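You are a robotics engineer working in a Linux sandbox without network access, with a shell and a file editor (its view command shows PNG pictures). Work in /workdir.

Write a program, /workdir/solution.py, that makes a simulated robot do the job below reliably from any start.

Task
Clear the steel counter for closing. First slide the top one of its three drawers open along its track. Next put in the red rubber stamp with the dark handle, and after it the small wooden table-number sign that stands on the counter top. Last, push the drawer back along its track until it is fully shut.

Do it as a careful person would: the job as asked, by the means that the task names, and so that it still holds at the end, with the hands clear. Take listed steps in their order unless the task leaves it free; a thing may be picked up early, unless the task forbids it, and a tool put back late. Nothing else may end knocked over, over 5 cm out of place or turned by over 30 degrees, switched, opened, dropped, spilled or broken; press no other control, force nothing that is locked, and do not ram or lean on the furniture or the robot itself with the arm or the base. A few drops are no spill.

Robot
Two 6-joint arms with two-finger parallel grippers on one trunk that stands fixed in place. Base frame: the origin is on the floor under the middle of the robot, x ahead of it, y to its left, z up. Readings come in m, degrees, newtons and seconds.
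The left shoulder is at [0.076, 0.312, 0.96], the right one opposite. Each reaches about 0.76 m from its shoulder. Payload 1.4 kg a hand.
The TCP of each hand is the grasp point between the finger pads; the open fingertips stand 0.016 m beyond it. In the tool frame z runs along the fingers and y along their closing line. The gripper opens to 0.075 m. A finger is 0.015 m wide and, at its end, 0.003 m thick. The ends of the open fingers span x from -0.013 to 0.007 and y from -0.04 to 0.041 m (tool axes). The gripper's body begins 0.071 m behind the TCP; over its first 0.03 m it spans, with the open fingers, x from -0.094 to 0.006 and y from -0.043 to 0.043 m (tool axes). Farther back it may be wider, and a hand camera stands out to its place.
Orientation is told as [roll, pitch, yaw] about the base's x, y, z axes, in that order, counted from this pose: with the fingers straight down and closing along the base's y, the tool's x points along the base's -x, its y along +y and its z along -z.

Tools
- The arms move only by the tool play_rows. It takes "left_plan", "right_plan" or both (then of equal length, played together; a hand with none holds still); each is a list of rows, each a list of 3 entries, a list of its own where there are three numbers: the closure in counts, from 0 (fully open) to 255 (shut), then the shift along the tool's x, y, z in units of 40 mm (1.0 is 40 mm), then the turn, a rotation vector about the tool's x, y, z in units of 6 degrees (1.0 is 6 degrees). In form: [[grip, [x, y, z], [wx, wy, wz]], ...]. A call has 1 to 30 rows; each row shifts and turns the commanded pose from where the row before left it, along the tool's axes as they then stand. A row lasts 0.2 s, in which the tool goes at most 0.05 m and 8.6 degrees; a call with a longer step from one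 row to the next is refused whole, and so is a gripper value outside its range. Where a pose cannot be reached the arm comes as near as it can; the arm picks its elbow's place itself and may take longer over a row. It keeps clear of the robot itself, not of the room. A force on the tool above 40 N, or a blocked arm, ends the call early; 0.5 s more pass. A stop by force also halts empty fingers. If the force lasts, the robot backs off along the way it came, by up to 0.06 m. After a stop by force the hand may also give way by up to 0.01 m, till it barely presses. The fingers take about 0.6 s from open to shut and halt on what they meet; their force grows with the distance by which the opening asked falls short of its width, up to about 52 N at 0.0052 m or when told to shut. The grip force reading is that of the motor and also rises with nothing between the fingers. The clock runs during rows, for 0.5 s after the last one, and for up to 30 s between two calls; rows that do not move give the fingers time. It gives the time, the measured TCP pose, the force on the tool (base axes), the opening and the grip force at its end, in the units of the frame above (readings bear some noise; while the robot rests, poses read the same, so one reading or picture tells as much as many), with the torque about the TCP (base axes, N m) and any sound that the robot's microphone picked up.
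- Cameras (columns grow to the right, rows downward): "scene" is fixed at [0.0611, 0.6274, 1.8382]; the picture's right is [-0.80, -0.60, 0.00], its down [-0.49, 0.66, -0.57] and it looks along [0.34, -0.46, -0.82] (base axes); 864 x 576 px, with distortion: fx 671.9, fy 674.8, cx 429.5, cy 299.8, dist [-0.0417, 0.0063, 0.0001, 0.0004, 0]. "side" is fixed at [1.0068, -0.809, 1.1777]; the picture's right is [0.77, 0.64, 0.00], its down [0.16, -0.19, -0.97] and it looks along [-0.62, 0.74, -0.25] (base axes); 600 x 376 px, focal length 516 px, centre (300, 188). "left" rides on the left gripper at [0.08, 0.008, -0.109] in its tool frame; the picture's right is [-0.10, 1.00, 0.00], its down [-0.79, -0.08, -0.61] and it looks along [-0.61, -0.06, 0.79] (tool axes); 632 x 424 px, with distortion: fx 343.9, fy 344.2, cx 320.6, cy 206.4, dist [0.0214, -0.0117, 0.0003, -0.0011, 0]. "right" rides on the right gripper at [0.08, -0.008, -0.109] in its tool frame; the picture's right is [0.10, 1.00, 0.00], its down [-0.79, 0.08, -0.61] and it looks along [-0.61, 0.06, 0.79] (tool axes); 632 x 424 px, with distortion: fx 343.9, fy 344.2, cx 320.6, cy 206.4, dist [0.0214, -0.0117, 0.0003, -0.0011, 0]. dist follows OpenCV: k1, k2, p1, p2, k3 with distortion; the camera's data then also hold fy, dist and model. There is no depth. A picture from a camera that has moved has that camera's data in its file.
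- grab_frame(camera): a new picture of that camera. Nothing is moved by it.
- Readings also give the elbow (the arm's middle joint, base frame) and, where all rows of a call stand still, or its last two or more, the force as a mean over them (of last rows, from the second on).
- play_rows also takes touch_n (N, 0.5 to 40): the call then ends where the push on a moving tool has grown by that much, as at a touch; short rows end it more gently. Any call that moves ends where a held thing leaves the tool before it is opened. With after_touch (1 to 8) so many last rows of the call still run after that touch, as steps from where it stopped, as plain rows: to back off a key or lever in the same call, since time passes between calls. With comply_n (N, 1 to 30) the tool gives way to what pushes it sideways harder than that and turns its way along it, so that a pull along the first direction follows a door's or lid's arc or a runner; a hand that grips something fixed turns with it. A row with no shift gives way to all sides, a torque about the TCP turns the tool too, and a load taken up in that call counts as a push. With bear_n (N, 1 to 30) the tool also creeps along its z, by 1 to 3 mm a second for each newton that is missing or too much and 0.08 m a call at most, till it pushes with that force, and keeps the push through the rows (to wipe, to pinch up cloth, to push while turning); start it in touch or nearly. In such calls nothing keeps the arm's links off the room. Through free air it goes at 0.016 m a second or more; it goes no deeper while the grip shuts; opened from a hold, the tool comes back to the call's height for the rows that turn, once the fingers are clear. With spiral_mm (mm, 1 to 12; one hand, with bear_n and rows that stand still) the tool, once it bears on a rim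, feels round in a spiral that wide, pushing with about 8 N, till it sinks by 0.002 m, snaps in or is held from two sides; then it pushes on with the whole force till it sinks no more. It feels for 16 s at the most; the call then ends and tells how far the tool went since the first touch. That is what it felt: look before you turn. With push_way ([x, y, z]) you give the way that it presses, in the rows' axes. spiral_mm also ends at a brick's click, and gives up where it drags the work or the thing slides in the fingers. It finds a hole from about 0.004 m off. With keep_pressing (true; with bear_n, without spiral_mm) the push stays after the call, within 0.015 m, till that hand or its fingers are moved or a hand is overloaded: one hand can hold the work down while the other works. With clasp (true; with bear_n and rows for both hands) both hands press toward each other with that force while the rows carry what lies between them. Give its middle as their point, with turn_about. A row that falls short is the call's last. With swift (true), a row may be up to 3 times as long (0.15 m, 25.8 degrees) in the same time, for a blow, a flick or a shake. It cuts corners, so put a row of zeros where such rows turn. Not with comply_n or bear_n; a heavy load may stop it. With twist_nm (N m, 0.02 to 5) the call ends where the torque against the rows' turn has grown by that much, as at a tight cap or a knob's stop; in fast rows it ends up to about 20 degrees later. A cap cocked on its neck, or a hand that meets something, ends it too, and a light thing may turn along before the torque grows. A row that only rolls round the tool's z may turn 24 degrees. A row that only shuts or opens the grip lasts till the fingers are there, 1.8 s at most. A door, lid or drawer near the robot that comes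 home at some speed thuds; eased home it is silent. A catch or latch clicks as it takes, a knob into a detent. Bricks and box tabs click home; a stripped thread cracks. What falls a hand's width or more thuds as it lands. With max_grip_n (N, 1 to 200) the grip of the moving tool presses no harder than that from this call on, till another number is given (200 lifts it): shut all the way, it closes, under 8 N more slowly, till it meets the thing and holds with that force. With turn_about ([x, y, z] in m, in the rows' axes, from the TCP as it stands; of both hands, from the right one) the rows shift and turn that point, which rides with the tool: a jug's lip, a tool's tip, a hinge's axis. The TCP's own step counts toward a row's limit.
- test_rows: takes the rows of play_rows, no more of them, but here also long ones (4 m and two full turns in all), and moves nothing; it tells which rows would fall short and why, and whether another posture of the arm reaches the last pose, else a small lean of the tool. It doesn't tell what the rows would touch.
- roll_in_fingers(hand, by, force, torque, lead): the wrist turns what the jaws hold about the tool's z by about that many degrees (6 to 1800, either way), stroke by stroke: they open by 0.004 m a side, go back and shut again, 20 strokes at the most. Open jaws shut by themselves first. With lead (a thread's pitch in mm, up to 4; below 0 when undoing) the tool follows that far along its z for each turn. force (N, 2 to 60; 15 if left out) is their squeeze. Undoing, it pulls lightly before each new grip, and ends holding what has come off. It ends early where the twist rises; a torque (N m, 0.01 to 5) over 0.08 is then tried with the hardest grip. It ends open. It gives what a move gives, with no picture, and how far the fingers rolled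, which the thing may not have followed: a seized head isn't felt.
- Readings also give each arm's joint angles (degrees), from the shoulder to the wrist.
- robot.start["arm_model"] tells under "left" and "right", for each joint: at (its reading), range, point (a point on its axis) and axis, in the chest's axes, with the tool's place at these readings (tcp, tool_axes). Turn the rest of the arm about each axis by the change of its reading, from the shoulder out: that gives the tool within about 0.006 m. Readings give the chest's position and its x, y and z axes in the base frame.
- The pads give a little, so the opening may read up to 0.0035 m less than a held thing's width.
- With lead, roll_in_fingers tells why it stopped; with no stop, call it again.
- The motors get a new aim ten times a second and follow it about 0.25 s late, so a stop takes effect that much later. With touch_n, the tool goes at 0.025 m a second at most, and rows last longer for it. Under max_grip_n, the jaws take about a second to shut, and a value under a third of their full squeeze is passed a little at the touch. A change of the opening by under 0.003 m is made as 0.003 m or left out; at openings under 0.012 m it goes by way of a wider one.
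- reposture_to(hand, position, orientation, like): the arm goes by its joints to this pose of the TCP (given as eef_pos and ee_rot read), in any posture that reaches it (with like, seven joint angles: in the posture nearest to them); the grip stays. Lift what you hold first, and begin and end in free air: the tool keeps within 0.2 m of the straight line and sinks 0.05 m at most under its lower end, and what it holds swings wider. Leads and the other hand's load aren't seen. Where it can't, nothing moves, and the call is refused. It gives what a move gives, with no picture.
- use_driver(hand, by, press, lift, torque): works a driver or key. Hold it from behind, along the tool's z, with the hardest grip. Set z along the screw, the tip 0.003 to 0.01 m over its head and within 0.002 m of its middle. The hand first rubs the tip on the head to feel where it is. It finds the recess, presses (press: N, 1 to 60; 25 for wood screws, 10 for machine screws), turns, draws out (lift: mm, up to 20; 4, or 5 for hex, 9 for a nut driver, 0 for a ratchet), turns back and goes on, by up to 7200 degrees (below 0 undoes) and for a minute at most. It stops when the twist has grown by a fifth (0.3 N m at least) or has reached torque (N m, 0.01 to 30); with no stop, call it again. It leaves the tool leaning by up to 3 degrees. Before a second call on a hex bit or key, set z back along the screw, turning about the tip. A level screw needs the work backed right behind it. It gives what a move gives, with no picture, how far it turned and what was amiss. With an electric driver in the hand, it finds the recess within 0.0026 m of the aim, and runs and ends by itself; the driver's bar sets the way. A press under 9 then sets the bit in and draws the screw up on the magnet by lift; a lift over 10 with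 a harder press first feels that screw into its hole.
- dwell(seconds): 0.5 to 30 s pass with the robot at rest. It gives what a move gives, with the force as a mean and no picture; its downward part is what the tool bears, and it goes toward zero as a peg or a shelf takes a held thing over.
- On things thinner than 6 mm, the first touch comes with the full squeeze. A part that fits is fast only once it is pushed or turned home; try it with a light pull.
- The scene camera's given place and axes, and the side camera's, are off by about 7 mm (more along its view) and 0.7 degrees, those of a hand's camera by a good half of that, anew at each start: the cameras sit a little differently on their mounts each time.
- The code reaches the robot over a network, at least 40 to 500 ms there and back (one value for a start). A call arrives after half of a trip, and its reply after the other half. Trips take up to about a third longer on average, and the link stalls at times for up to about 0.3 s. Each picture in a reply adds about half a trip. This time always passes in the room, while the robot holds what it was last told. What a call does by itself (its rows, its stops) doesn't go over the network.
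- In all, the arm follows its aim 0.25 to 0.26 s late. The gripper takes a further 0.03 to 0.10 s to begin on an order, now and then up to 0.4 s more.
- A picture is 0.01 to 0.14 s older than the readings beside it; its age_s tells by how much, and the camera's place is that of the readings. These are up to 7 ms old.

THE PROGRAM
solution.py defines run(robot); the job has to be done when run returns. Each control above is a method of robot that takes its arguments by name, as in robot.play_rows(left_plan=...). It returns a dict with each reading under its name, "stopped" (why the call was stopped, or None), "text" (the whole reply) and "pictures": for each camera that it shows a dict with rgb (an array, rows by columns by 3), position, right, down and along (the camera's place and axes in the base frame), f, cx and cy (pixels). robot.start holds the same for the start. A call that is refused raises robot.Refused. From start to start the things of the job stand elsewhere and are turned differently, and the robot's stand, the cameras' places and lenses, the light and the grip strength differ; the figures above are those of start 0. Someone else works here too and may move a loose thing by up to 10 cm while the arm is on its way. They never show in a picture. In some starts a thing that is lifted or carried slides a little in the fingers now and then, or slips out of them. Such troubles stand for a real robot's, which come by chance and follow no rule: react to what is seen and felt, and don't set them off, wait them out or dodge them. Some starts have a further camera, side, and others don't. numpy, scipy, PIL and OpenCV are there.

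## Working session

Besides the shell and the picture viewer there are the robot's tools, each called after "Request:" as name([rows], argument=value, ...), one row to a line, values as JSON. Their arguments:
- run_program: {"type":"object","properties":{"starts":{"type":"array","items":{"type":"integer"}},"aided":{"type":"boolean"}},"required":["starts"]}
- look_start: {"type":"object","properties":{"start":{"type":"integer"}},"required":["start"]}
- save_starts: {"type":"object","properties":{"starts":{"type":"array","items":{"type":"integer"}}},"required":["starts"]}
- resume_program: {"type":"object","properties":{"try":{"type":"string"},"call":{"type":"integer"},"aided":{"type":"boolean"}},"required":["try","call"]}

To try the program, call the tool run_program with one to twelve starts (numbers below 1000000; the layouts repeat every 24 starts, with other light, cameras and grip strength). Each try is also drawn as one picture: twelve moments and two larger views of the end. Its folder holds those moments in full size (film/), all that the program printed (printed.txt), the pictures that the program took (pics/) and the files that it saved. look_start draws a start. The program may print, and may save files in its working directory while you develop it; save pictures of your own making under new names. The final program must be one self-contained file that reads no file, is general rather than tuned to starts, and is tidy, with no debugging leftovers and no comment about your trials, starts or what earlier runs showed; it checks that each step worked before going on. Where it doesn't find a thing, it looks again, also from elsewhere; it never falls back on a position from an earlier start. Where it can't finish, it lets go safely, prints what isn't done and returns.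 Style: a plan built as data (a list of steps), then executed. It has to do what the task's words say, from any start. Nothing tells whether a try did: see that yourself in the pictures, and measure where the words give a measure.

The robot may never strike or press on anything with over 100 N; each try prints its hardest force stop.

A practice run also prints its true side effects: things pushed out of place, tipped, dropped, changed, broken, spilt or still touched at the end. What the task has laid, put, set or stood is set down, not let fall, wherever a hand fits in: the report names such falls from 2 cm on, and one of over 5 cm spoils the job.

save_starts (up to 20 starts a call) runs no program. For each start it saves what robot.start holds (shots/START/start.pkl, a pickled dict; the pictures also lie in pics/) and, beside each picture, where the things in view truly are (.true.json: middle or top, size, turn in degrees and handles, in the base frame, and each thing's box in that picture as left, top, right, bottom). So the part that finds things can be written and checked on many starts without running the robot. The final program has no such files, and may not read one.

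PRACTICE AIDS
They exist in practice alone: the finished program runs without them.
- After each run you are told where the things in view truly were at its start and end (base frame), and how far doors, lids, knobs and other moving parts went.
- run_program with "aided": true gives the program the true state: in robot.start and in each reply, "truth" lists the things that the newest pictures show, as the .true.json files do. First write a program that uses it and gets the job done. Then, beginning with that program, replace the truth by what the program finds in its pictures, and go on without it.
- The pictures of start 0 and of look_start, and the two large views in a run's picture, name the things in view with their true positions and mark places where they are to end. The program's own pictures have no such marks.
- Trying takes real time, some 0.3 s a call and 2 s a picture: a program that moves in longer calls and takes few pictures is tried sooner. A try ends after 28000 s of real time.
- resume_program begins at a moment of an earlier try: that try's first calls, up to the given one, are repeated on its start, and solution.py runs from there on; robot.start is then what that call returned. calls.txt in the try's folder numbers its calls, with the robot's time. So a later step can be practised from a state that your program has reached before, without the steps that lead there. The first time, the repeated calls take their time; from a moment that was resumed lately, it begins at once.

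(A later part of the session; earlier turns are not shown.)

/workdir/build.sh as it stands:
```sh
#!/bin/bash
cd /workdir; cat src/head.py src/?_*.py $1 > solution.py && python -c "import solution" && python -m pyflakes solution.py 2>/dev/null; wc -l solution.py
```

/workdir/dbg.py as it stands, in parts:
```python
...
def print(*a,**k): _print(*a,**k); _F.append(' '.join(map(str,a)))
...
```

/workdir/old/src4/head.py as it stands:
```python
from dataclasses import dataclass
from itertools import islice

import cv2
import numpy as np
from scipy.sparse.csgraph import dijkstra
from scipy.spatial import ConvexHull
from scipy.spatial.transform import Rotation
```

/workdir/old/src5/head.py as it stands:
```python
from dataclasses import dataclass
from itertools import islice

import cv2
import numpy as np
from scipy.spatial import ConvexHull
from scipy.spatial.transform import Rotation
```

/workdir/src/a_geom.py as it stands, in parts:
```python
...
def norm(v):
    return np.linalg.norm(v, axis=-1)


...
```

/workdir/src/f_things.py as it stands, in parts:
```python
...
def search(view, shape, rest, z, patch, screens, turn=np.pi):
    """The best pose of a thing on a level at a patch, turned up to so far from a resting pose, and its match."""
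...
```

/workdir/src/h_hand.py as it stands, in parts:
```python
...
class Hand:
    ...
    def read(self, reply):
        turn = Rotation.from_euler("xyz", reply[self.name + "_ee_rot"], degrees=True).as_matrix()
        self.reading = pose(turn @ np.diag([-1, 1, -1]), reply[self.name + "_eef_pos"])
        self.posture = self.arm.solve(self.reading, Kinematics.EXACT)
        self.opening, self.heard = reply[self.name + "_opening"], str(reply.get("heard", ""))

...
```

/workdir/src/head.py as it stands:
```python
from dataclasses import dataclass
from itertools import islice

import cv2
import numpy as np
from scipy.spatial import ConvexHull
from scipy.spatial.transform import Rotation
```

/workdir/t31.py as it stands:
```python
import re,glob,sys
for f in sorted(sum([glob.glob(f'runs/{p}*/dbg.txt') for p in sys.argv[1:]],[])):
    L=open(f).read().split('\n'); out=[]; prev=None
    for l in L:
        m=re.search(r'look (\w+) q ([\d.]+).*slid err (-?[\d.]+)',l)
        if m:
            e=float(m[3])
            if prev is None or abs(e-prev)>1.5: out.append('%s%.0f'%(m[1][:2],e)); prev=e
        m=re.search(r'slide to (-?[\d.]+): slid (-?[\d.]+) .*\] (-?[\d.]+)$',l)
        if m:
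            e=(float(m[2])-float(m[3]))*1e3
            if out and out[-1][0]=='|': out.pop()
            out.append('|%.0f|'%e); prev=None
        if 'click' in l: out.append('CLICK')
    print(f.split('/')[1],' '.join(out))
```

```bash
cd /workdir && python - <<'E'
import re,glob,numpy as np
v=[]
for f in sorted(glob.glob('runs/01[1-4]*/dbg.txt')):
    for l in open(f):
        m=re.search(r'reach miss \[(.*)\]',l)
        if m: v.append((np.linalg.norm([float(x) for x in m[1].split()]),f.split('/')[1],l.strip()))
        if '!!' in l and 'click' not in l: print(f.split('/')[1],l.strip()[:150])
v.sort(); print(len(v)); [print(x) for x in v[-6:]]
E
./build.sh dbg.py
```

```text
011_start64 [121 398s]   !! stopped in row 6 (right hand): the held thing left the tool; the commanded pose is now the measured one | None | []
012_start55 [135 311s]   !! stopped in row 3 (right hand): the force on the tool passed its limit at 40 N (the readings are from after the stop); the commanded po
013_start64 [101 320s]   !! stopped in row 5 (left hand): the held thing left the tool; the commanded pose is now the measured one | None | []
014_start98 [93 231s]   !! stopped in row 6 (left hand): the held thing left the tool; the commanded pose is now the measured one | None | []
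243
(np.float64(5.916924876994806), '013_start86', '[52 119s] reach miss [-0.2  0.4  5.9]')
(np.float64(5.933801479658719), '014_start100', '[84 209s] reach miss [-0.6 -0.2  5.9]')
(np.float64(6.108191221630181), '011_start23', '[108 230s] reach miss [-1.3  0.9 -5.9]')
(np.float64(6.162791575252242), '011_start59', '[20 41s] reach miss [1.4 1.1 5.9]')
(np.float64(7.049822692805827), '013_start59', '[20 40s] reach miss [2.4 1.3 6.5]')
(np.float64(7.457211275000864), '011_start57', '[81 197s] reach miss [0.7 0.6 7.4]')
1946 solution.py
```

Request:
run_program(starts=[108,109,110,111,112,113,114,115,116,117,118,131], aided=true)

```text
start 108: the program ran to its end; ended at 272 s after 124 calls; force stops 0; side effects: none; picture: runs/015_start108/film.png
truly, at the start (base frame, m): top counter drawer middle [0.551, 0.443, 0.744], slid to 0.0 (shut 0.0, open 0.46); paid stamp middle [0.542, 0.248, 0.916], turned -138.0 degrees; table number middle [0.369, 0.446, 0.921], turned -70.0 degrees; dish cloth middle [0.422, 0.797, 0.897], its own corners [[0.524, 0.787, 0.891], [0.406, 0.766, 0.881], [0.311, 0.837, 0.881], [0.523, 0.857, 0.881]], 34% lying open
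truly, at the end (base frame, m): top counter drawer middle [0.551, 0.443, 0.744], slid to 0.0 (shut 0.0, open 0.46); paid stamp middle [0.552, 0.522, 0.749], turned -101.0 degrees; table number middle [0.428, 0.463, 0.754], turned -91.0 degrees; dish cloth middle [0.422, 0.797, 0.897], its own corners [[0.524, 0.787, 0.891], [0.406, 0.766, 0.881], [0.311, 0.837, 0.881], [0.523, 0.857, 0.881]], 34% lying open
truly, parts that move: top counter drawer slides from 0 (shut) to 460 (open) mm: 0 at the start, 0 to 397.3 on the way, 0 at the end; middle counter drawer slides from 0 (shut) to 460 (open) mm: 0 at the start, 0 to 0 on the way, 0 at the end; calculator clear key slides from 0 (shut) to 2 (open) mm: -0 at the start, -0 to -0 on the way, -0 at the end; calculator zero key slides from 0 (shut) to 2 (open) mm: -0 at the start, -0 to -0 on the way, -0 at the end; calculator one key slides from 0 (shut) to 2 (open) mm: -0 at the start, -0 to -0 on the way, -0 at the end
The stamp and the sign are in the top drawer, and it is shut.

start 109: the program ran to its end; ended at 290 s after 129 calls; force stops 0; side effects: none; picture: runs/015_start109/film.png
truly, at the start (base frame, m): top counter drawer middle [0.551, 0.343, 0.744], slid to 0.0 (shut 0.0, open 0.46); paid stamp middle [0.545, 0.265, 0.916], turned 94.0 degrees; table number middle [0.452, 0.212, 0.921], turned -140.0 degrees; dish cloth middle [0.422, 0.697, 0.897], its own corners [[0.524, 0.687, 0.891], [0.406, 0.666, 0.881], [0.311, 0.737, 0.881], [0.523, 0.757, 0.881]], 34% lying open; dish cloth middle [0.6, 0.611, 0.898], its own corners [[0.645, 0.714, 0.881], [0.601, 0.642, 0.881], [0.609, 0.571, 0.881], [0.69, 0.599, 0.881]], 27% lying open
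truly, at the end (base frame, m): top counter drawer middle [0.551, 0.343, 0.744], slid to 0.0 (shut 0.0, open 0.46); paid stamp middle [0.576, 0.426, 0.749], turned 87.0 degrees; table number middle [0.434, 0.399, 0.754], turned 180.0 degrees; dish cloth middle [0.422, 0.697, 0.897], its own corners [[0.524, 0.687, 0.891], [0.406, 0.666, 0.881], [0.311, 0.737, 0.881], [0.523, 0.757, 0.881]], 34% lying open
truly, parts that move: top counter drawer slides from 0 (shut) to 460 (open) mm: 0 at the start, 0 to 397.7 on the way, 0 at the end; middle counter drawer slides from 0 (shut) to 460 (open) mm: 0 at the start, 0 to 0 on the way, 0 at the end; calculator clear key slides from 0 (shut) to 2 (open) mm: -0 at the start, -0 to -0 on the way, -0 at the end; calculator zero key slides from 0 (shut) to 2 (open) mm: -0 at the start, -0 to -0 on the way, -0 at the end; calculator four key slides from 0 (shut) to 2 (open) mm: -0 at the start, -0 to -0 on the way, -0 at the end; calculator two key slides from 0 (shut) to 2 (open) mm: -0 at the start, -0 to -0 on the way, -0 at the end; calculator divide key slides from 0 (shut) to 2 (open) mm: -0 at the start, -0 to -0 on the way, -0 at the end; calculator seven key slides from 0 (shut) to 2 (open) mm: -0 at the start, -0 to -0 on the way, -0 at the end
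The stamp and the sign are in the top drawer, and it is shut.

start 110: the program ran to its end; ended at 269 s after 116 calls; force stops 0; side effects: none; picture: runs/015_start110/film.png
truly, at the start (base frame, m): top counter drawer middle [0.703, 0.065, 0.744], slid to 0.0 (shut 0.0, open 0.46); paid stamp middle [0.455, 0.052, 0.916], turned 65.0 degrees; table number middle [0.488, 0.146, 0.921], turned 141.0 degrees
truly, at the end (base frame, m): top counter drawer middle [0.703, 0.065, 0.744], slid to 0.0 (shut 0.0, open 0.46); paid stamp middle [0.652, 0.073, 0.749], turned 49.0 degrees; table number middle [0.606, 0.128, 0.754], turned 135.0 degrees; soy milk slide middle [-0.228, 0.645, 1.134], slid to 0.1 (shut 0.0, open 0.1); snow ice slide middle [-0.299, 0.574, 1.068], slid to 0.0 (shut 0.0, open 0.1); dumplings slide middle [-0.228, 0.645, 1.266], slid to 0.1 (shut 0.0, open 0.1)
truly, parts that move: top counter drawer slides from 0 (shut) to 460 (open) mm: 0 at the start, 0 to 305.4 on the way, 0 at the end; soy milk slide slides from 0 (shut) to 100 (open) mm: 100 at the start, 100 to 100 on the way, 100 at the end; snow ice slide slides from 0 (shut) to 100 (open) mm: 0 at the start, 0 to 0 on the way, 0 at the end; middle counter drawer slides from 0 (shut) to 460 (open) mm: 0 at the start, 0 to 0 on the way, 0 at the end; calculator clear key slides from 0 (shut) to 2 (open) mm: -0 at the start, -0 to -0 on the way, -0 at the end; dumplings slide slides from 0 (shut) to 100 (open) mm: 100 at the start, 100 to 100 on the way, 100 at the end
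The stamp and the sign are in the top drawer, and it is shut.

start 111: the program ran to its end; ended at 292 s after 123 calls; force stops 0; side effects: none; picture: runs/015_start111/film.png
truly, at the start (base frame, m): top counter drawer middle [0.551, 0.343, 0.744], slid to 0.0 (shut 0.0, open 0.46); paid stamp middle [0.523, 0.334, 0.916], turned -58.0 degrees; table number middle [0.35, 0.301, 0.921], turned 104.0 degrees; dish cloth middle [0.422, 0.697, 0.897], its own corners [[0.524, 0.687, 0.891], [0.406, 0.666, 0.881], [0.311, 0.737, 0.881], [0.523, 0.757, 0.881]], 34% lying open; dish cloth middle [0.6, 0.611, 0.898], its own corners [[0.645, 0.714, 0.881], [0.601, 0.642, 0.881], [0.609, 0.571, 0.881], [0.69, 0.599, 0.881]], 27% lying open
truly, at the end (base frame, m): top counter drawer middle [0.551, 0.343, 0.744], slid to 0.0 (shut 0.0, open 0.46); paid stamp middle [0.585, 0.433, 0.749], turned -119.0 degrees; table number middle [0.467, 0.444, 0.754], turned 91.0 degrees; dish cloth middle [0.422, 0.697, 0.897], its own corners [[0.524, 0.687, 0.891], [0.406, 0.666, 0.881], [0.311, 0.737, 0.881], [0.523, 0.757, 0.881]], 34% lying open
truly, parts that move: top counter drawer slides from 0 (shut) to 460 (open) mm: 0 at the start, 0 to 398.6 on the way, 0 at the end; middle counter drawer slides from 0 (shut) to 460 (open) mm: 0 at the start, 0 to 0 on the way, 0 at the end; calculator zero key slides from 0 (shut) to 2 (open) mm: -0 at the start, -0 to -0 on the way, -0 at the end; calculator four key slides from 0 (shut) to 2 (open) mm: -0 at the start, -0 to -0 on the way, -0 at the end; calculator two key slides from 0 (shut) to 2 (open) mm: -0 at the start, -0 to -0 on the way, -0 at the end; calculator divide key slides from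 0 (shut) to 2 (open) mm: -0 at the start, -0 to -0 on the way, -0 at the end; calculator seven key slides from 0 (shut) to 2 (open) mm: -0 at the start, -0 to -0 on the way, -0 at the end; calculator five key slides from 0 (shut) to 2 (open) mm: -0 at the start, -0 to -0 on the way, -0 at the end
put the sign into the drawer: the sign has moved
The stamp and the sign are in the top drawer, and it is shut.

start 112: the program ran to its end; ended at 336 s after 136 calls; force stops 0; side effects: none; picture: runs/015_start112/film.png
truly, at the start (base frame, m): top counter drawer middle [0.632, -0.077, 0.744], slid to 0.0 (shut 0.0, open 0.46); paid stamp middle [0.518, -0.008, 0.916], turned -42.0 degrees; table number middle [0.445, -0.048, 0.921], turned 151.0 degrees; dish cloth middle [0.792, 0.265, 0.897], its own corners [[0.856, 0.186, 0.891], [0.759, 0.255, 0.881], [0.741, 0.372, 0.881], [0.905, 0.236, 0.881]], 34% lying open
truly, at the end (base frame, m): top counter drawer middle [0.632, -0.077, 0.744], slid to 0.0 (shut 0.0, open 0.46); paid stamp middle [0.66, -0.28, 0.749], turned -118.0 degrees; table number middle [0.49, -0.078, 0.764], turned 143.0 degrees
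truly, parts that move: top counter drawer slides from 0 (shut) to 460 (open) mm: 0 at the start, 0 to 201.4 on the way, 0 at the end; middle counter drawer slides from 0 (shut) to 460 (open) mm: 0 at the start, 0 to 0 on the way, 0 at the end; calculator clear key slides from 0 (shut) to 2 (open) mm: -0 at the start, -0 to -0 on the way, -0 at the end; left takeaway cupboard door turns from 0 (shut) to 100 (open) degrees: 0 at the start, 0 to 0 on the way, 0 at the end
The stamp and the sign are in the top drawer, and it is shut.

start 113: the program ran to its end; ended at 328 s after 132 calls; force stops 0; side effects: none; picture: runs/015_start113/film.png
truly, at the start (base frame, m): top counter drawer middle [0.551, 0.343, 0.744], slid to 0.0 (shut 0.0, open 0.46); paid stamp middle [0.451, 0.141, 0.916], turned -161.0 degrees; table number middle [0.463, 0.236, 0.921], turned 101.0 degrees; dish cloth middle [0.422, 0.697, 0.897], its own corners [[0.524, 0.687, 0.891], [0.406, 0.666, 0.881], [0.311, 0.737, 0.881], [0.523, 0.757, 0.881]], 34% lying open; dish cloth middle [0.6, 0.611, 0.898], its own corners [[0.645, 0.714, 0.881], [0.601, 0.642, 0.881], [0.609, 0.571, 0.881], [0.69, 0.599, 0.881]], 27% lying open; middle counter drawer middle [0.551, 0.337, 0.544], slid to 0.0 (shut 0.0, open 0.46)
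truly, at the end (base frame, m): top counter drawer middle [0.551, 0.343, 0.744], slid to 0.0 (shut 0.0, open 0.46); paid stamp middle [0.521, 0.415, 0.749], turned -159.0 degrees; table number middle [0.429, 0.401, 0.754], turned 88.0 degrees; dish cloth middle [0.422, 0.697, 0.897], its own corners [[0.524, 0.687, 0.891], [0.406, 0.666, 0.881], [0.311, 0.737, 0.881], [0.523, 0.757, 0.881]], 34% lying open
truly, parts that move: top counter drawer slides from 0 (shut) to 460 (open) mm: 0 at the start, 0 to 397.3 on the way, 0 at the end; middle counter drawer slides from 0 (shut) to 460 (open) mm: 0 at the start, 0 to 0 on the way, 0 at the end; calculator clear key slides from 0 (shut) to 2 (open) mm: -0 at the start, -0 to -0 on the way, -0 at the end; calculator one key slides from 0 (shut) to 2 (open) mm: -0 at the start, -0 to -0 on the way, -0 at the end; calculator zero key slides from 0 (shut) to 2 (open) mm: -0 at the start, -0 to -0 on the way, -0 at the end
The stamp and the sign are in the top drawer, and it is shut.

start 114: the program ran to its end; ended at 332 s after 150 calls; force stops 0; side effects: none; picture: runs/015_start114/film.png
truly, at the start (base frame, m): top counter drawer middle [0.551, 0.443, 0.744], slid to 0.0 (shut 0.0, open 0.46); paid stamp middle [0.529, 0.395, 0.916], turned 84.0 degrees; table number middle [0.396, 0.288, 0.921], turned 68.0 degrees; dish cloth middle [0.422, 0.797, 0.897], its own corners [[0.524, 0.787, 0.891], [0.406, 0.766, 0.881], [0.311, 0.837, 0.881], [0.523, 0.857, 0.881]], 34% lying open; middle counter drawer middle [0.551, 0.437, 0.544], slid to 0.0 (shut 0.0, open 0.46)
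truly, at the end (base frame, m): top counter drawer middle [0.551, 0.443, 0.744], slid to 0.0 (shut 0.0, open 0.46); paid stamp middle [0.491, 0.414, 0.749], turned 22.0 degrees; table number middle [0.448, 0.485, 0.754], turned -9.0 degrees; dish cloth middle [0.422, 0.797, 0.897], its own corners [[0.524, 0.787, 0.891], [0.406, 0.766, 0.881], [0.311, 0.837, 0.881], [0.523, 0.857, 0.881]], 34% lying open
truly, parts that move: top counter drawer slides from 0 (shut) to 460 (open) mm: 0 at the start, 0 to 400 on the way, 0 at the end; middle counter drawer slides from 0 (shut) to 460 (open) mm: 0 at the start, 0 to 0 on the way, 0 at the end; calculator clear key slides from 0 (shut) to 2 (open) mm: -0 at the start, -0 to -0 on the way, -0 at the end; calculator one key slides from 0 (shut) to 2 (open) mm: -0 at the start, -0 to -0 on the way, -0 at the end; calculator zero key slides from 0 (shut) to 2 (open) mm: -0 at the start, -0 to -0 on the way, -0 at the end; calculator two key slides from 0 (shut) to 2 (open) mm: -0 at the start, -0 to -0 on the way, -0 at the end; calculator divide key slides from 0 (shut) to 2 (open) mm: -0 at the start, -0 to -0 on the way, -0 at the end; calculator seven key slides from 0 (shut) to 2 (open) mm: -0 at the start, -0 to -0 on the way, -0 at the end
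put the sign into the drawer: the sign can't go on: it doesn't get down
The stamp and the sign are in the top drawer, and it is shut.

start 115: the program ran to its end; ended at 291 s after 131 calls; force stops 0; side effects: none; picture: runs/015_start115/film.png
truly, at the start (base frame, m): top counter drawer middle [0.601, 0.393, 0.744], slid to 0.0 (shut 0.0, open 0.46); paid stamp middle [0.518, 0.205, 0.916], turned -51.0 degrees; table number middle [0.55, 0.363, 0.921], turned -35.0 degrees; dish cloth middle [0.472, 0.747, 0.897], its own corners [[0.574, 0.737, 0.891], [0.456, 0.716, 0.881], [0.361, 0.787, 0.881], [0.573, 0.807, 0.881]], 34% lying open; dish cloth middle [0.65, 0.661, 0.898], its own corners [[0.695, 0.764, 0.881], [0.651, 0.692, 0.881], [0.659, 0.621, 0.881], [0.74, 0.649, 0.881]], 27% lying open
truly, at the end (base frame, m): top counter drawer middle [0.601, 0.393, 0.744], slid to 0.0 (shut 0.0, open 0.46); paid stamp middle [0.479, 0.471, 0.749], turned -41.0 degrees; table number middle [0.487, 0.401, 0.754], turned 1.0 degrees; dish cloth middle [0.472, 0.747, 0.897], its own corners [[0.574, 0.737, 0.891], [0.456, 0.716, 0.881], [0.361, 0.787, 0.881], [0.573, 0.807, 0.881]], 34% lying open
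truly, parts that move: top counter drawer slides from 0 (shut) to 460 (open) mm: 0 at the start, 0 to 394.3 on the way, 0 at the end; middle counter drawer slides from 0 (shut) to 460 (open) mm: 0 at the start, 0 to 0 on the way, 0 at the end; calculator clear key slides from 0 (shut) to 2 (open) mm: -0 at the start, -0 to -0 on the way, -0 at the end; calculator one key slides from 0 (shut) to 2 (open) mm: -0 at the start, -0 to -0 on the way, -0 at the end; calculator zero key slides from 0 (shut) to 2 (open) mm: -0 at the start, -0 to -0 on the way, -0 at the end; calculator four key slides from 0 (shut) to 2 (open) mm: -0 at the start, -0 to -0 on the way, -0 at the end; calculator two key slides from 0 (shut) to 2 (open) mm: -0 at the start, -0 to -0 on the way, -0 at the end; calculator seven key slides from 0 (shut) to 2 (open) mm: -0 at the start, -0 to -0 on the way, -0 at the end
The stamp and the sign are in the top drawer, and it is shut.

start 116: the program ran to its end; ended at 303 s after 127 calls; force stops 0; side effects: none; picture: runs/015_start116/film.png
truly, at the start (base frame, m): top counter drawer middle [0.601, 0.393, 0.744], slid to 0.0 (shut 0.0, open 0.46); paid stamp middle [0.563, 0.333, 0.916], turned 44.0 degrees; table number middle [0.443, 0.33, 0.921], turned 143.0 degrees; dish cloth middle [0.472, 0.747, 0.897], its own corners [[0.574, 0.737, 0.891], [0.456, 0.716, 0.881], [0.361, 0.787, 0.881], [0.573, 0.807, 0.881]], 34% lying open; dish cloth middle [0.65, 0.661, 0.898], its own corners [[0.695, 0.764, 0.881], [0.651, 0.692, 0.881], [0.659, 0.621, 0.881], [0.74, 0.649, 0.881]], 27% lying open
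truly, at the end (base frame, m): top counter drawer middle [0.601, 0.393, 0.744], slid to -0.0 (shut 0.0, open 0.46); paid stamp middle [0.488, 0.36, 0.749], turned 10.0 degrees; table number middle [0.486, 0.432, 0.754], turned 178.0 degrees; dish cloth middle [0.472, 0.747, 0.897], its own corners [[0.574, 0.737, 0.891], [0.456, 0.716, 0.881], [0.361, 0.787, 0.881], [0.573, 0.807, 0.881]], 34% lying open
truly, parts that move: top counter drawer slides from 0 (shut) to 460 (open) mm: 0 at the start, 0 to 397.8 on the way, -0 at the end; middle counter drawer slides from 0 (shut) to 460 (open) mm: 0 at the start, 0 to 0 on the way, 0 at the end; calculator clear key slides from 0 (shut) to 2 (open) mm: -0 at the start, -0 to -0 on the way, -0 at the end; calculator one key slides from 0 (shut) to 2 (open) mm: -0 at the start, -0 to -0 on the way, -0 at the end; calculator zero key slides from 0 (shut) to 2 (open) mm: -0 at the start, -0 to -0 on the way, -0 at the end; calculator two key slides from 0 (shut) to 2 (open) mm: -0 at the start, -0 to -0 on the way, -0 at the end; calculator divide key slides from 0 (shut) to 2 (open) mm: -0 at the start, -0 to -0 on the way, -0 at the end; calculator seven key slides from 0 (shut) to 2 (open) mm: -0 at the start, -0 to -0 on the way, -0 at the end
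The stamp and the sign are in the top drawer, and it is shut.

start 117: the program ran to its end; ended at 289 s after 127 calls; force stops 0; side effects: none; picture: runs/015_start117/film.png
truly, at the start (base frame, m): top counter drawer middle [0.601, 0.393, 0.744], slid to 0.0 (shut 0.0, open 0.46); paid stamp middle [0.584, 0.286, 0.916], turned 133.0 degrees; table number middle [0.426, 0.348, 0.921], turned -150.0 degrees; dish cloth middle [0.472, 0.747, 0.897], its own corners [[0.574, 0.737, 0.891], [0.456, 0.716, 0.881], [0.361, 0.787, 0.881], [0.573, 0.807, 0.881]], 34% lying open; dish cloth middle [0.65, 0.661, 0.898], its own corners [[0.695, 0.764, 0.881], [0.651, 0.692, 0.881], [0.659, 0.621, 0.881], [0.74, 0.649, 0.881]], 27% lying open
truly, at the end (base frame, m): top counter drawer middle [0.601, 0.393, 0.744], slid to -0.0 (shut 0.0, open 0.46); paid stamp middle [0.548, 0.346, 0.749], turned 4.0 degrees; table number middle [0.48, 0.413, 0.754], turned 179.0 degrees; dish cloth middle [0.472, 0.747, 0.897], its own corners [[0.574, 0.737, 0.891], [0.456, 0.716, 0.881], [0.361, 0.787, 0.881], [0.573, 0.807, 0.881]], 34% lying open
truly, parts that move: top counter drawer slides from 0 (shut) to 460 (open) mm: 0 at the start, 0 to 396.1 on the way, -0 at the end; middle counter drawer slides from 0 (shut) to 460 (open) mm: 0 at the start, 0 to 0 on the way, 0 at the end; calculator clear key slides from 0 (shut) to 2 (open) mm: -0 at the start, -0 to -0 on the way, -0 at the end; calculator zero key slides from 0 (shut) to 2 (open) mm: -0 at the start, -0 to -0 on the way, -0 at the end; calculator one key slides from 0 (shut) to 2 (open) mm: -0 at the start, -0 to -0 on the way, -0 at the end; calculator two key slides from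 0 (shut) to 2 (open) mm: -0 at the start, -0 to -0 on the way, -0 at the end; calculator divide key slides from 0 (shut) to 2 (open) mm: -0 at the start, -0 to -0 on the way, -0 at the end; calculator four key slides from 0 (shut) to 2 (open) mm: -0 at the start, -0 to -0 on the way, -0 at the end
The stamp and the sign are in the top drawer, and it is shut.

start 118: the program ran to its end; ended at 326 s after 116 calls; force stops 0; side effects: none; picture: runs/015_start118/film.png
truly, at the start (base frame, m): top counter drawer middle [0.703, 0.206, 0.744], slid to 0.0 (shut 0.0, open 0.46); paid stamp middle [0.472, 0.158, 0.916], turned -84.0 degrees; table number middle [0.513, 0.283, 0.921], turned -46.0 degrees
truly, at the end (base frame, m): top counter drawer middle [0.703, 0.206, 0.744], slid to -0.0 (shut 0.0, open 0.46); paid stamp middle [0.612, 0.301, 0.749], turned -136.0 degrees; table number middle [0.65, 0.238, 0.754], turned 23.0 degrees
truly, parts that move: top counter drawer slides from 0 (shut) to 460 (open) mm: 0 at the start, 0 to 313.5 on the way, -0 at the end; middle counter drawer slides from 0 (shut) to 460 (open) mm: 0 at the start, 0 to 0 on the way, 0 at the end; calculator clear key slides from 0 (shut) to 2 (open) mm: -0 at the start, -0 to -0 on the way, -0 at the end
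The stamp and the sign are in the top drawer, and it is shut.

start 131: the program ran to its end; ended at 320 s after 138 calls; force stops 0; side effects: none; picture: runs/015_start131/film.png
truly, at the start (base frame, m): top counter drawer middle [0.601, 0.493, 0.744], slid to 0.0 (shut 0.0, open 0.46); paid stamp middle [0.599, 0.323, 0.916], turned -29.0 degrees; table number middle [0.4, 0.405, 0.921], turned 140.0 degrees; dish cloth middle [0.472, 0.847, 0.897], its own corners [[0.574, 0.837, 0.891], [0.456, 0.816, 0.881], [0.361, 0.887, 0.881], [0.573, 0.907, 0.881]], 34% lying open
truly, at the end (base frame, m): top counter drawer middle [0.601, 0.493, 0.744], slid to -0.0 (shut 0.0, open 0.46); paid stamp middle [0.578, 0.582, 0.749], turned -27.0 degrees; table number middle [0.495, 0.468, 0.754], turned 177.0 degrees
truly, parts that move: top counter drawer slides from 0 (shut) to 460 (open) mm: 0 at the start, 0 to 394.4 on the way, -0 at the end; middle counter drawer slides from 0 (shut) to 460 (open) mm: 0 at the start, 0 to 0 on the way, 0 at the end; calculator clear key slides from 0 (shut) to 2 (open) mm: -0 at the start, -0 to -0 on the way, -0 at the end; calculator zero key slides from 0 (shut) to 2 (open) mm: -0 at the start, -0 to -0 on the way, -0 at the end; calculator one key slides from 0 (shut) to 2 (open) mm: -0 at the start, -0 to -0 on the way, -0 at the end; calculator divide key slides from 0 (shut) to 2 (open) mm: -0 at the start, -0 to -0 on the way, -0 at the end; calculator two key slides from 0 (shut) to 2 (open) mm: -0 at the start, -0 to -0 on the way, -0 at the end
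put the sign into the drawer: the sign has moved
The stamp and the sign are in the top drawer, and it is shut.
```

```bash
cd /workdir && grep -n "doesn't get down" -B9 -A9 runs/015_start114/dbg.txt | cut -c1-170; python t31.py 015
```

```text
78-[93 216s] look left q 0.24 n 0.8 slid 0.4027 bar err [-0.7  0.5  0. ] slid err 2.7
79-[93 216s] adjust sign left level 0.713 h0 g 0.66 tilt -32 spot (-110,329) tuck  0
80-[95 221s] look left q 0.32 n 2.7 slid 0.4029 bar err [-0.9  0.3  0. ] slid err 2.9
81-[95 221s]    held sign open 0.0134 point [-6.8  0.3 -2.5] lean 0.1 err [ 5. -0.  3.] yaw 1 tilt 1
82-[95 221s] adjust sign left level 0.713 h0 g 0.66 tilt -32 spot (-110,329) tuck  0
83-[98 227s] look left q 0.36 n 1.0 slid 0.4030 bar err [-1.   0.3  0. ] slid err 3.0
84-[98 227s] adjust sign left level 0.713 h0 g 0.66 tilt -32 spot (-110,329) tuck  0
85-[107 239s] look left q 0.00 n 0.0 slid 0.4030 bar err [-1.   0.3  0. ] slid err 3.0
86-[107 239s] adjust sign left level 0.713 h0 g 0.31 tilt -34 spot (-110,349) tuck  0
87:put the sign into the drawer: the sign can't go on: it doesn't get down
88-[109 246s] adjust sign left level 0.713 h0 g 0.31 tilt -34 spot (-110,349) tuck  0
89-[111 249s] look left q 0.34 n 2.7 slid 0.4031 bar err [-1.2  0.3  0. ] slid err 3.1
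90-[111 249s]    held sign open 0.0134 point [-2.4  0.   5. ] lean 0.9 err [ 7. -1.  1.] yaw 1 tilt 3
91-[111 249s] adjust sign left level 0.713 h0 g 0.34 tilt   0 spot (-108,305) tuck  0
92-[115 257s] look left q 0.28 n 2.4 slid 0.4032 bar err [-0.9  0.   0. ] slid err 3.2
93-[115 257s] adjust sign left level 0.713 h0 g 0.34 tilt   0 spot (-108,305) tuck  0
94-[121 266s] let go: lowest 0.7149 lag [-3.3  2.1 -8.1] force [-0.1, -0.6, 3.1] err [ 2. -1.  2.] yaw 1 tilt 1
95-[122 267s] grip left 0.0325 -> 0.0324
96-[124 269s] look left q 0.34 n 1.7 slid 0.4032 bar err [-0.9  0.   0. ] slid err 3.2
015_start108 sc-0 |2| ri3 ri1 ri3 sc1 |3| CLICK |0| ri-1
015_start109 sc-0 |2| ri4 sc1 |-1| CLICK |0| ri-1
015_start110 sc-0 |-0| ri-2 |-0| CLICK |0| ri-2
015_start111 sc-0 |1| ri2 sc1 |2| CLICK |0| ri-1
015_start112 sc0 |1| ri-1 |1| CLICK |0| ri-1
015_start113 sc0 |1| ri3 |4| CLICK |0| ri-1
015_start114 sc0 |-0| ri4 sc2 |5| CLICK |0| ri0
015_start115 sc0 |4| ri6 ri3 |3| CLICK |0| ri1
015_start116 sc-0 |0| ri1 ri-0 |2| CLICK |0| ri-1
015_start117 sc0 |2| ri1 |3| CLICK |0| ri-1
015_start118 sc-0 |-2| ri1 |3| CLICK |0| ri-1
015_start131 sc0 |6| ri0 |1| CLICK |0| ri0
```

```bash
cd /workdir && cat src/g_contents.py && awk 'length>120{print FILENAME": "FNR": "length}' src/*.py; python - <<'E'
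import re,glob,ast
src=''.join(open(f).read() for f in ['src/head.py']+sorted(glob.glob('src/?_*.py')))
names=set()
for n in ast.walk(ast.parse(src)):
    if isinstance(n,(ast.FunctionDef,ast.ClassDef)): names.add(n.name)
    if isinstance(n,ast.Name) and isinstance(n.ctx,ast.Store): names.add(n.id)
    if isinstance(n,ast.Attribute) and isinstance(n.ctx,ast.Store): names.add(n.attr)
print([n for n in sorted(names) if len(re.findall(r'\b'+n+r'\b',src))<2])
E
```

```text
# ---------------------------------------------------------------- what lies in the drawer

CELL = 0.0025
PLAN_U, PLAN_V = np.arange(-HALF_INSIDE, HALF_INSIDE, CELL), np.arange(*INSIDE_V, CELL)
ROLL_TOP, ROLL_RADIUS, PEN_TOP = 0.775, 0.028, 0.723


def disc(radius):
    return cv2.getStructuringElement(cv2.MORPH_ELLIPSE, (2 * round(radius / CELL) + 1,) * 2)


def tinted(plan):
    """By how much small patches of a plan stand out."""
    return cv2.morphologyEx(plan, cv2.MORPH_TOPHAT, disc(0.015))


class Heap:
    """A solid that covers some cells of the drawer's floor plan up to one height."""

    def __init__(self, taken, top, drawer):
        self.into, self.top = inverse(drawer @ pose(p=[PLAN_U[0], PLAN_V[0], 0])), top
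        outside, inside = (cv2.distanceTransform(np.uint8(m), cv2.DIST_L2, 5) for m in (~taken, taken))
        self.aside = np.minimum(outside - inside, 400) * CELL

    def distance(self, points):
        local = apply(self.into, points)
        cells = np.rint(local[..., :2] / CELL).astype(int)
        near = np.clip(cells, 0, np.array(self.aside.shape) - 1)
        beyond = norm(cells - near) * CELL
        aside, above = self.aside[near[..., 0], near[..., 1]], local[..., 2] - self.top
        aside = np.where(beyond > 0, np.maximum(aside, 0) + beyond, aside)
        return np.hypot(np.maximum(aside, 0), np.maximum(above, 0)) + np.minimum(np.maximum(aside, above), 0)


class Contents:
    """The drawer's floor plan: till rolls, pens, and what no picture has shown yet."""

    def __init__(self):
        self.cores, self.blue, self.floor_seen = np.zeros((3, len(PLAN_U), len(PLAN_V)), bool)
        self.top_seen = (np.abs(PLAN_U) > HALF_INSIDE - 0.024)[:, None] | (PLAN_V < PLAN_V[0] + 0.024)  # no room for a core

    @staticmethod
    def level(view, image, z, drawer, screens):
        """An image as it falls on a level of the drawer, and where that level is seen."""
        points = apply(drawer, grid(PLAN_U, PLAN_V, [z]))
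        seen = view.shows(points) & (unit(view.eye - points)[:, 2] > 0.5) & unscreened(view.eye, points, screens)
        pixels = np.float32(view.project(points)[0]).reshape(len(PLAN_U), -1, 2)
        return cv2.remap(cv2.GaussianBlur(image, (0, 0), 0.8), pixels, None, cv2.INTER_LINEAR), \
            seen.reshape(len(PLAN_U), -1)

    def learn(self, view, drawer, screens):
        """A roll shows as a dark core in an even disc, a pen by its blue ends."""
        light, seen = self.level(view, view.light, ROLL_TOP, drawer, screens)
        core, near, far = (np.array([np.roll(light, np.rint(spoke[:2] / CELL).astype(int), (0, 1))
                                     for spoke in lathed(16, (radius, 0))]) for radius in (0.003, 0.012, 0.02))
        dip = np.quantile(np.minimum(near, far) - core, 0.1, 0) - 2 * np.median(np.abs(far - near), 0)
        blue = self.level(view, view.blue, ROLL_TOP, drawer, screens)[0]
        seen = cv2.erode(np.uint8(seen), disc(0.016)) > 0
        self.cores |= (dip > 0.2) & (tinted(blue) < 0.2) & seen
        self.top_seen |= seen
        (blue, seen), (light, _) = (self.level(view, image, PEN_TOP - 0.003, drawer, screens)
                                    for image in (view.blue, view.light))
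        ends = seen & (tinted(blue) > 0.22) & (tinted(-light) > 0.15)
        self.blue |= cv2.morphologyEx(np.uint8(ends), cv2.MORPH_OPEN, np.ones((3, 3), np.uint8)) > 0
        self.floor_seen |= seen

    def pens(self, drawer):
        between_ends = np.ones((round(0.08 / CELL) | 1, round(0.03 / CELL) | 1), np.uint8)
        padded = cv2.morphologyEx(np.pad(np.uint8(self.blue), 20), cv2.MORPH_CLOSE, between_ends)
        return Heap(padded[20:-20, 20:-20] > 0, PEN_TOP, drawer)

    def heaps(self, drawer):
        rolls = cv2.dilate(np.uint8(self.cores | ~self.top_seen), disc(ROLL_RADIUS - CELL)) > 0
        return [Heap(rolls, ROLL_TOP, drawer), Heap(~self.floor_seen, PEN_TOP + 0.005, drawer), self.pens(drawer)]


src/g_contents.py: 40: 124
src/i_plan.py: 23: 121
src/i_plan.py: 170: 124
src/i_plan.py: 180: 124
src/k_job.py: 117: 130
[]
```

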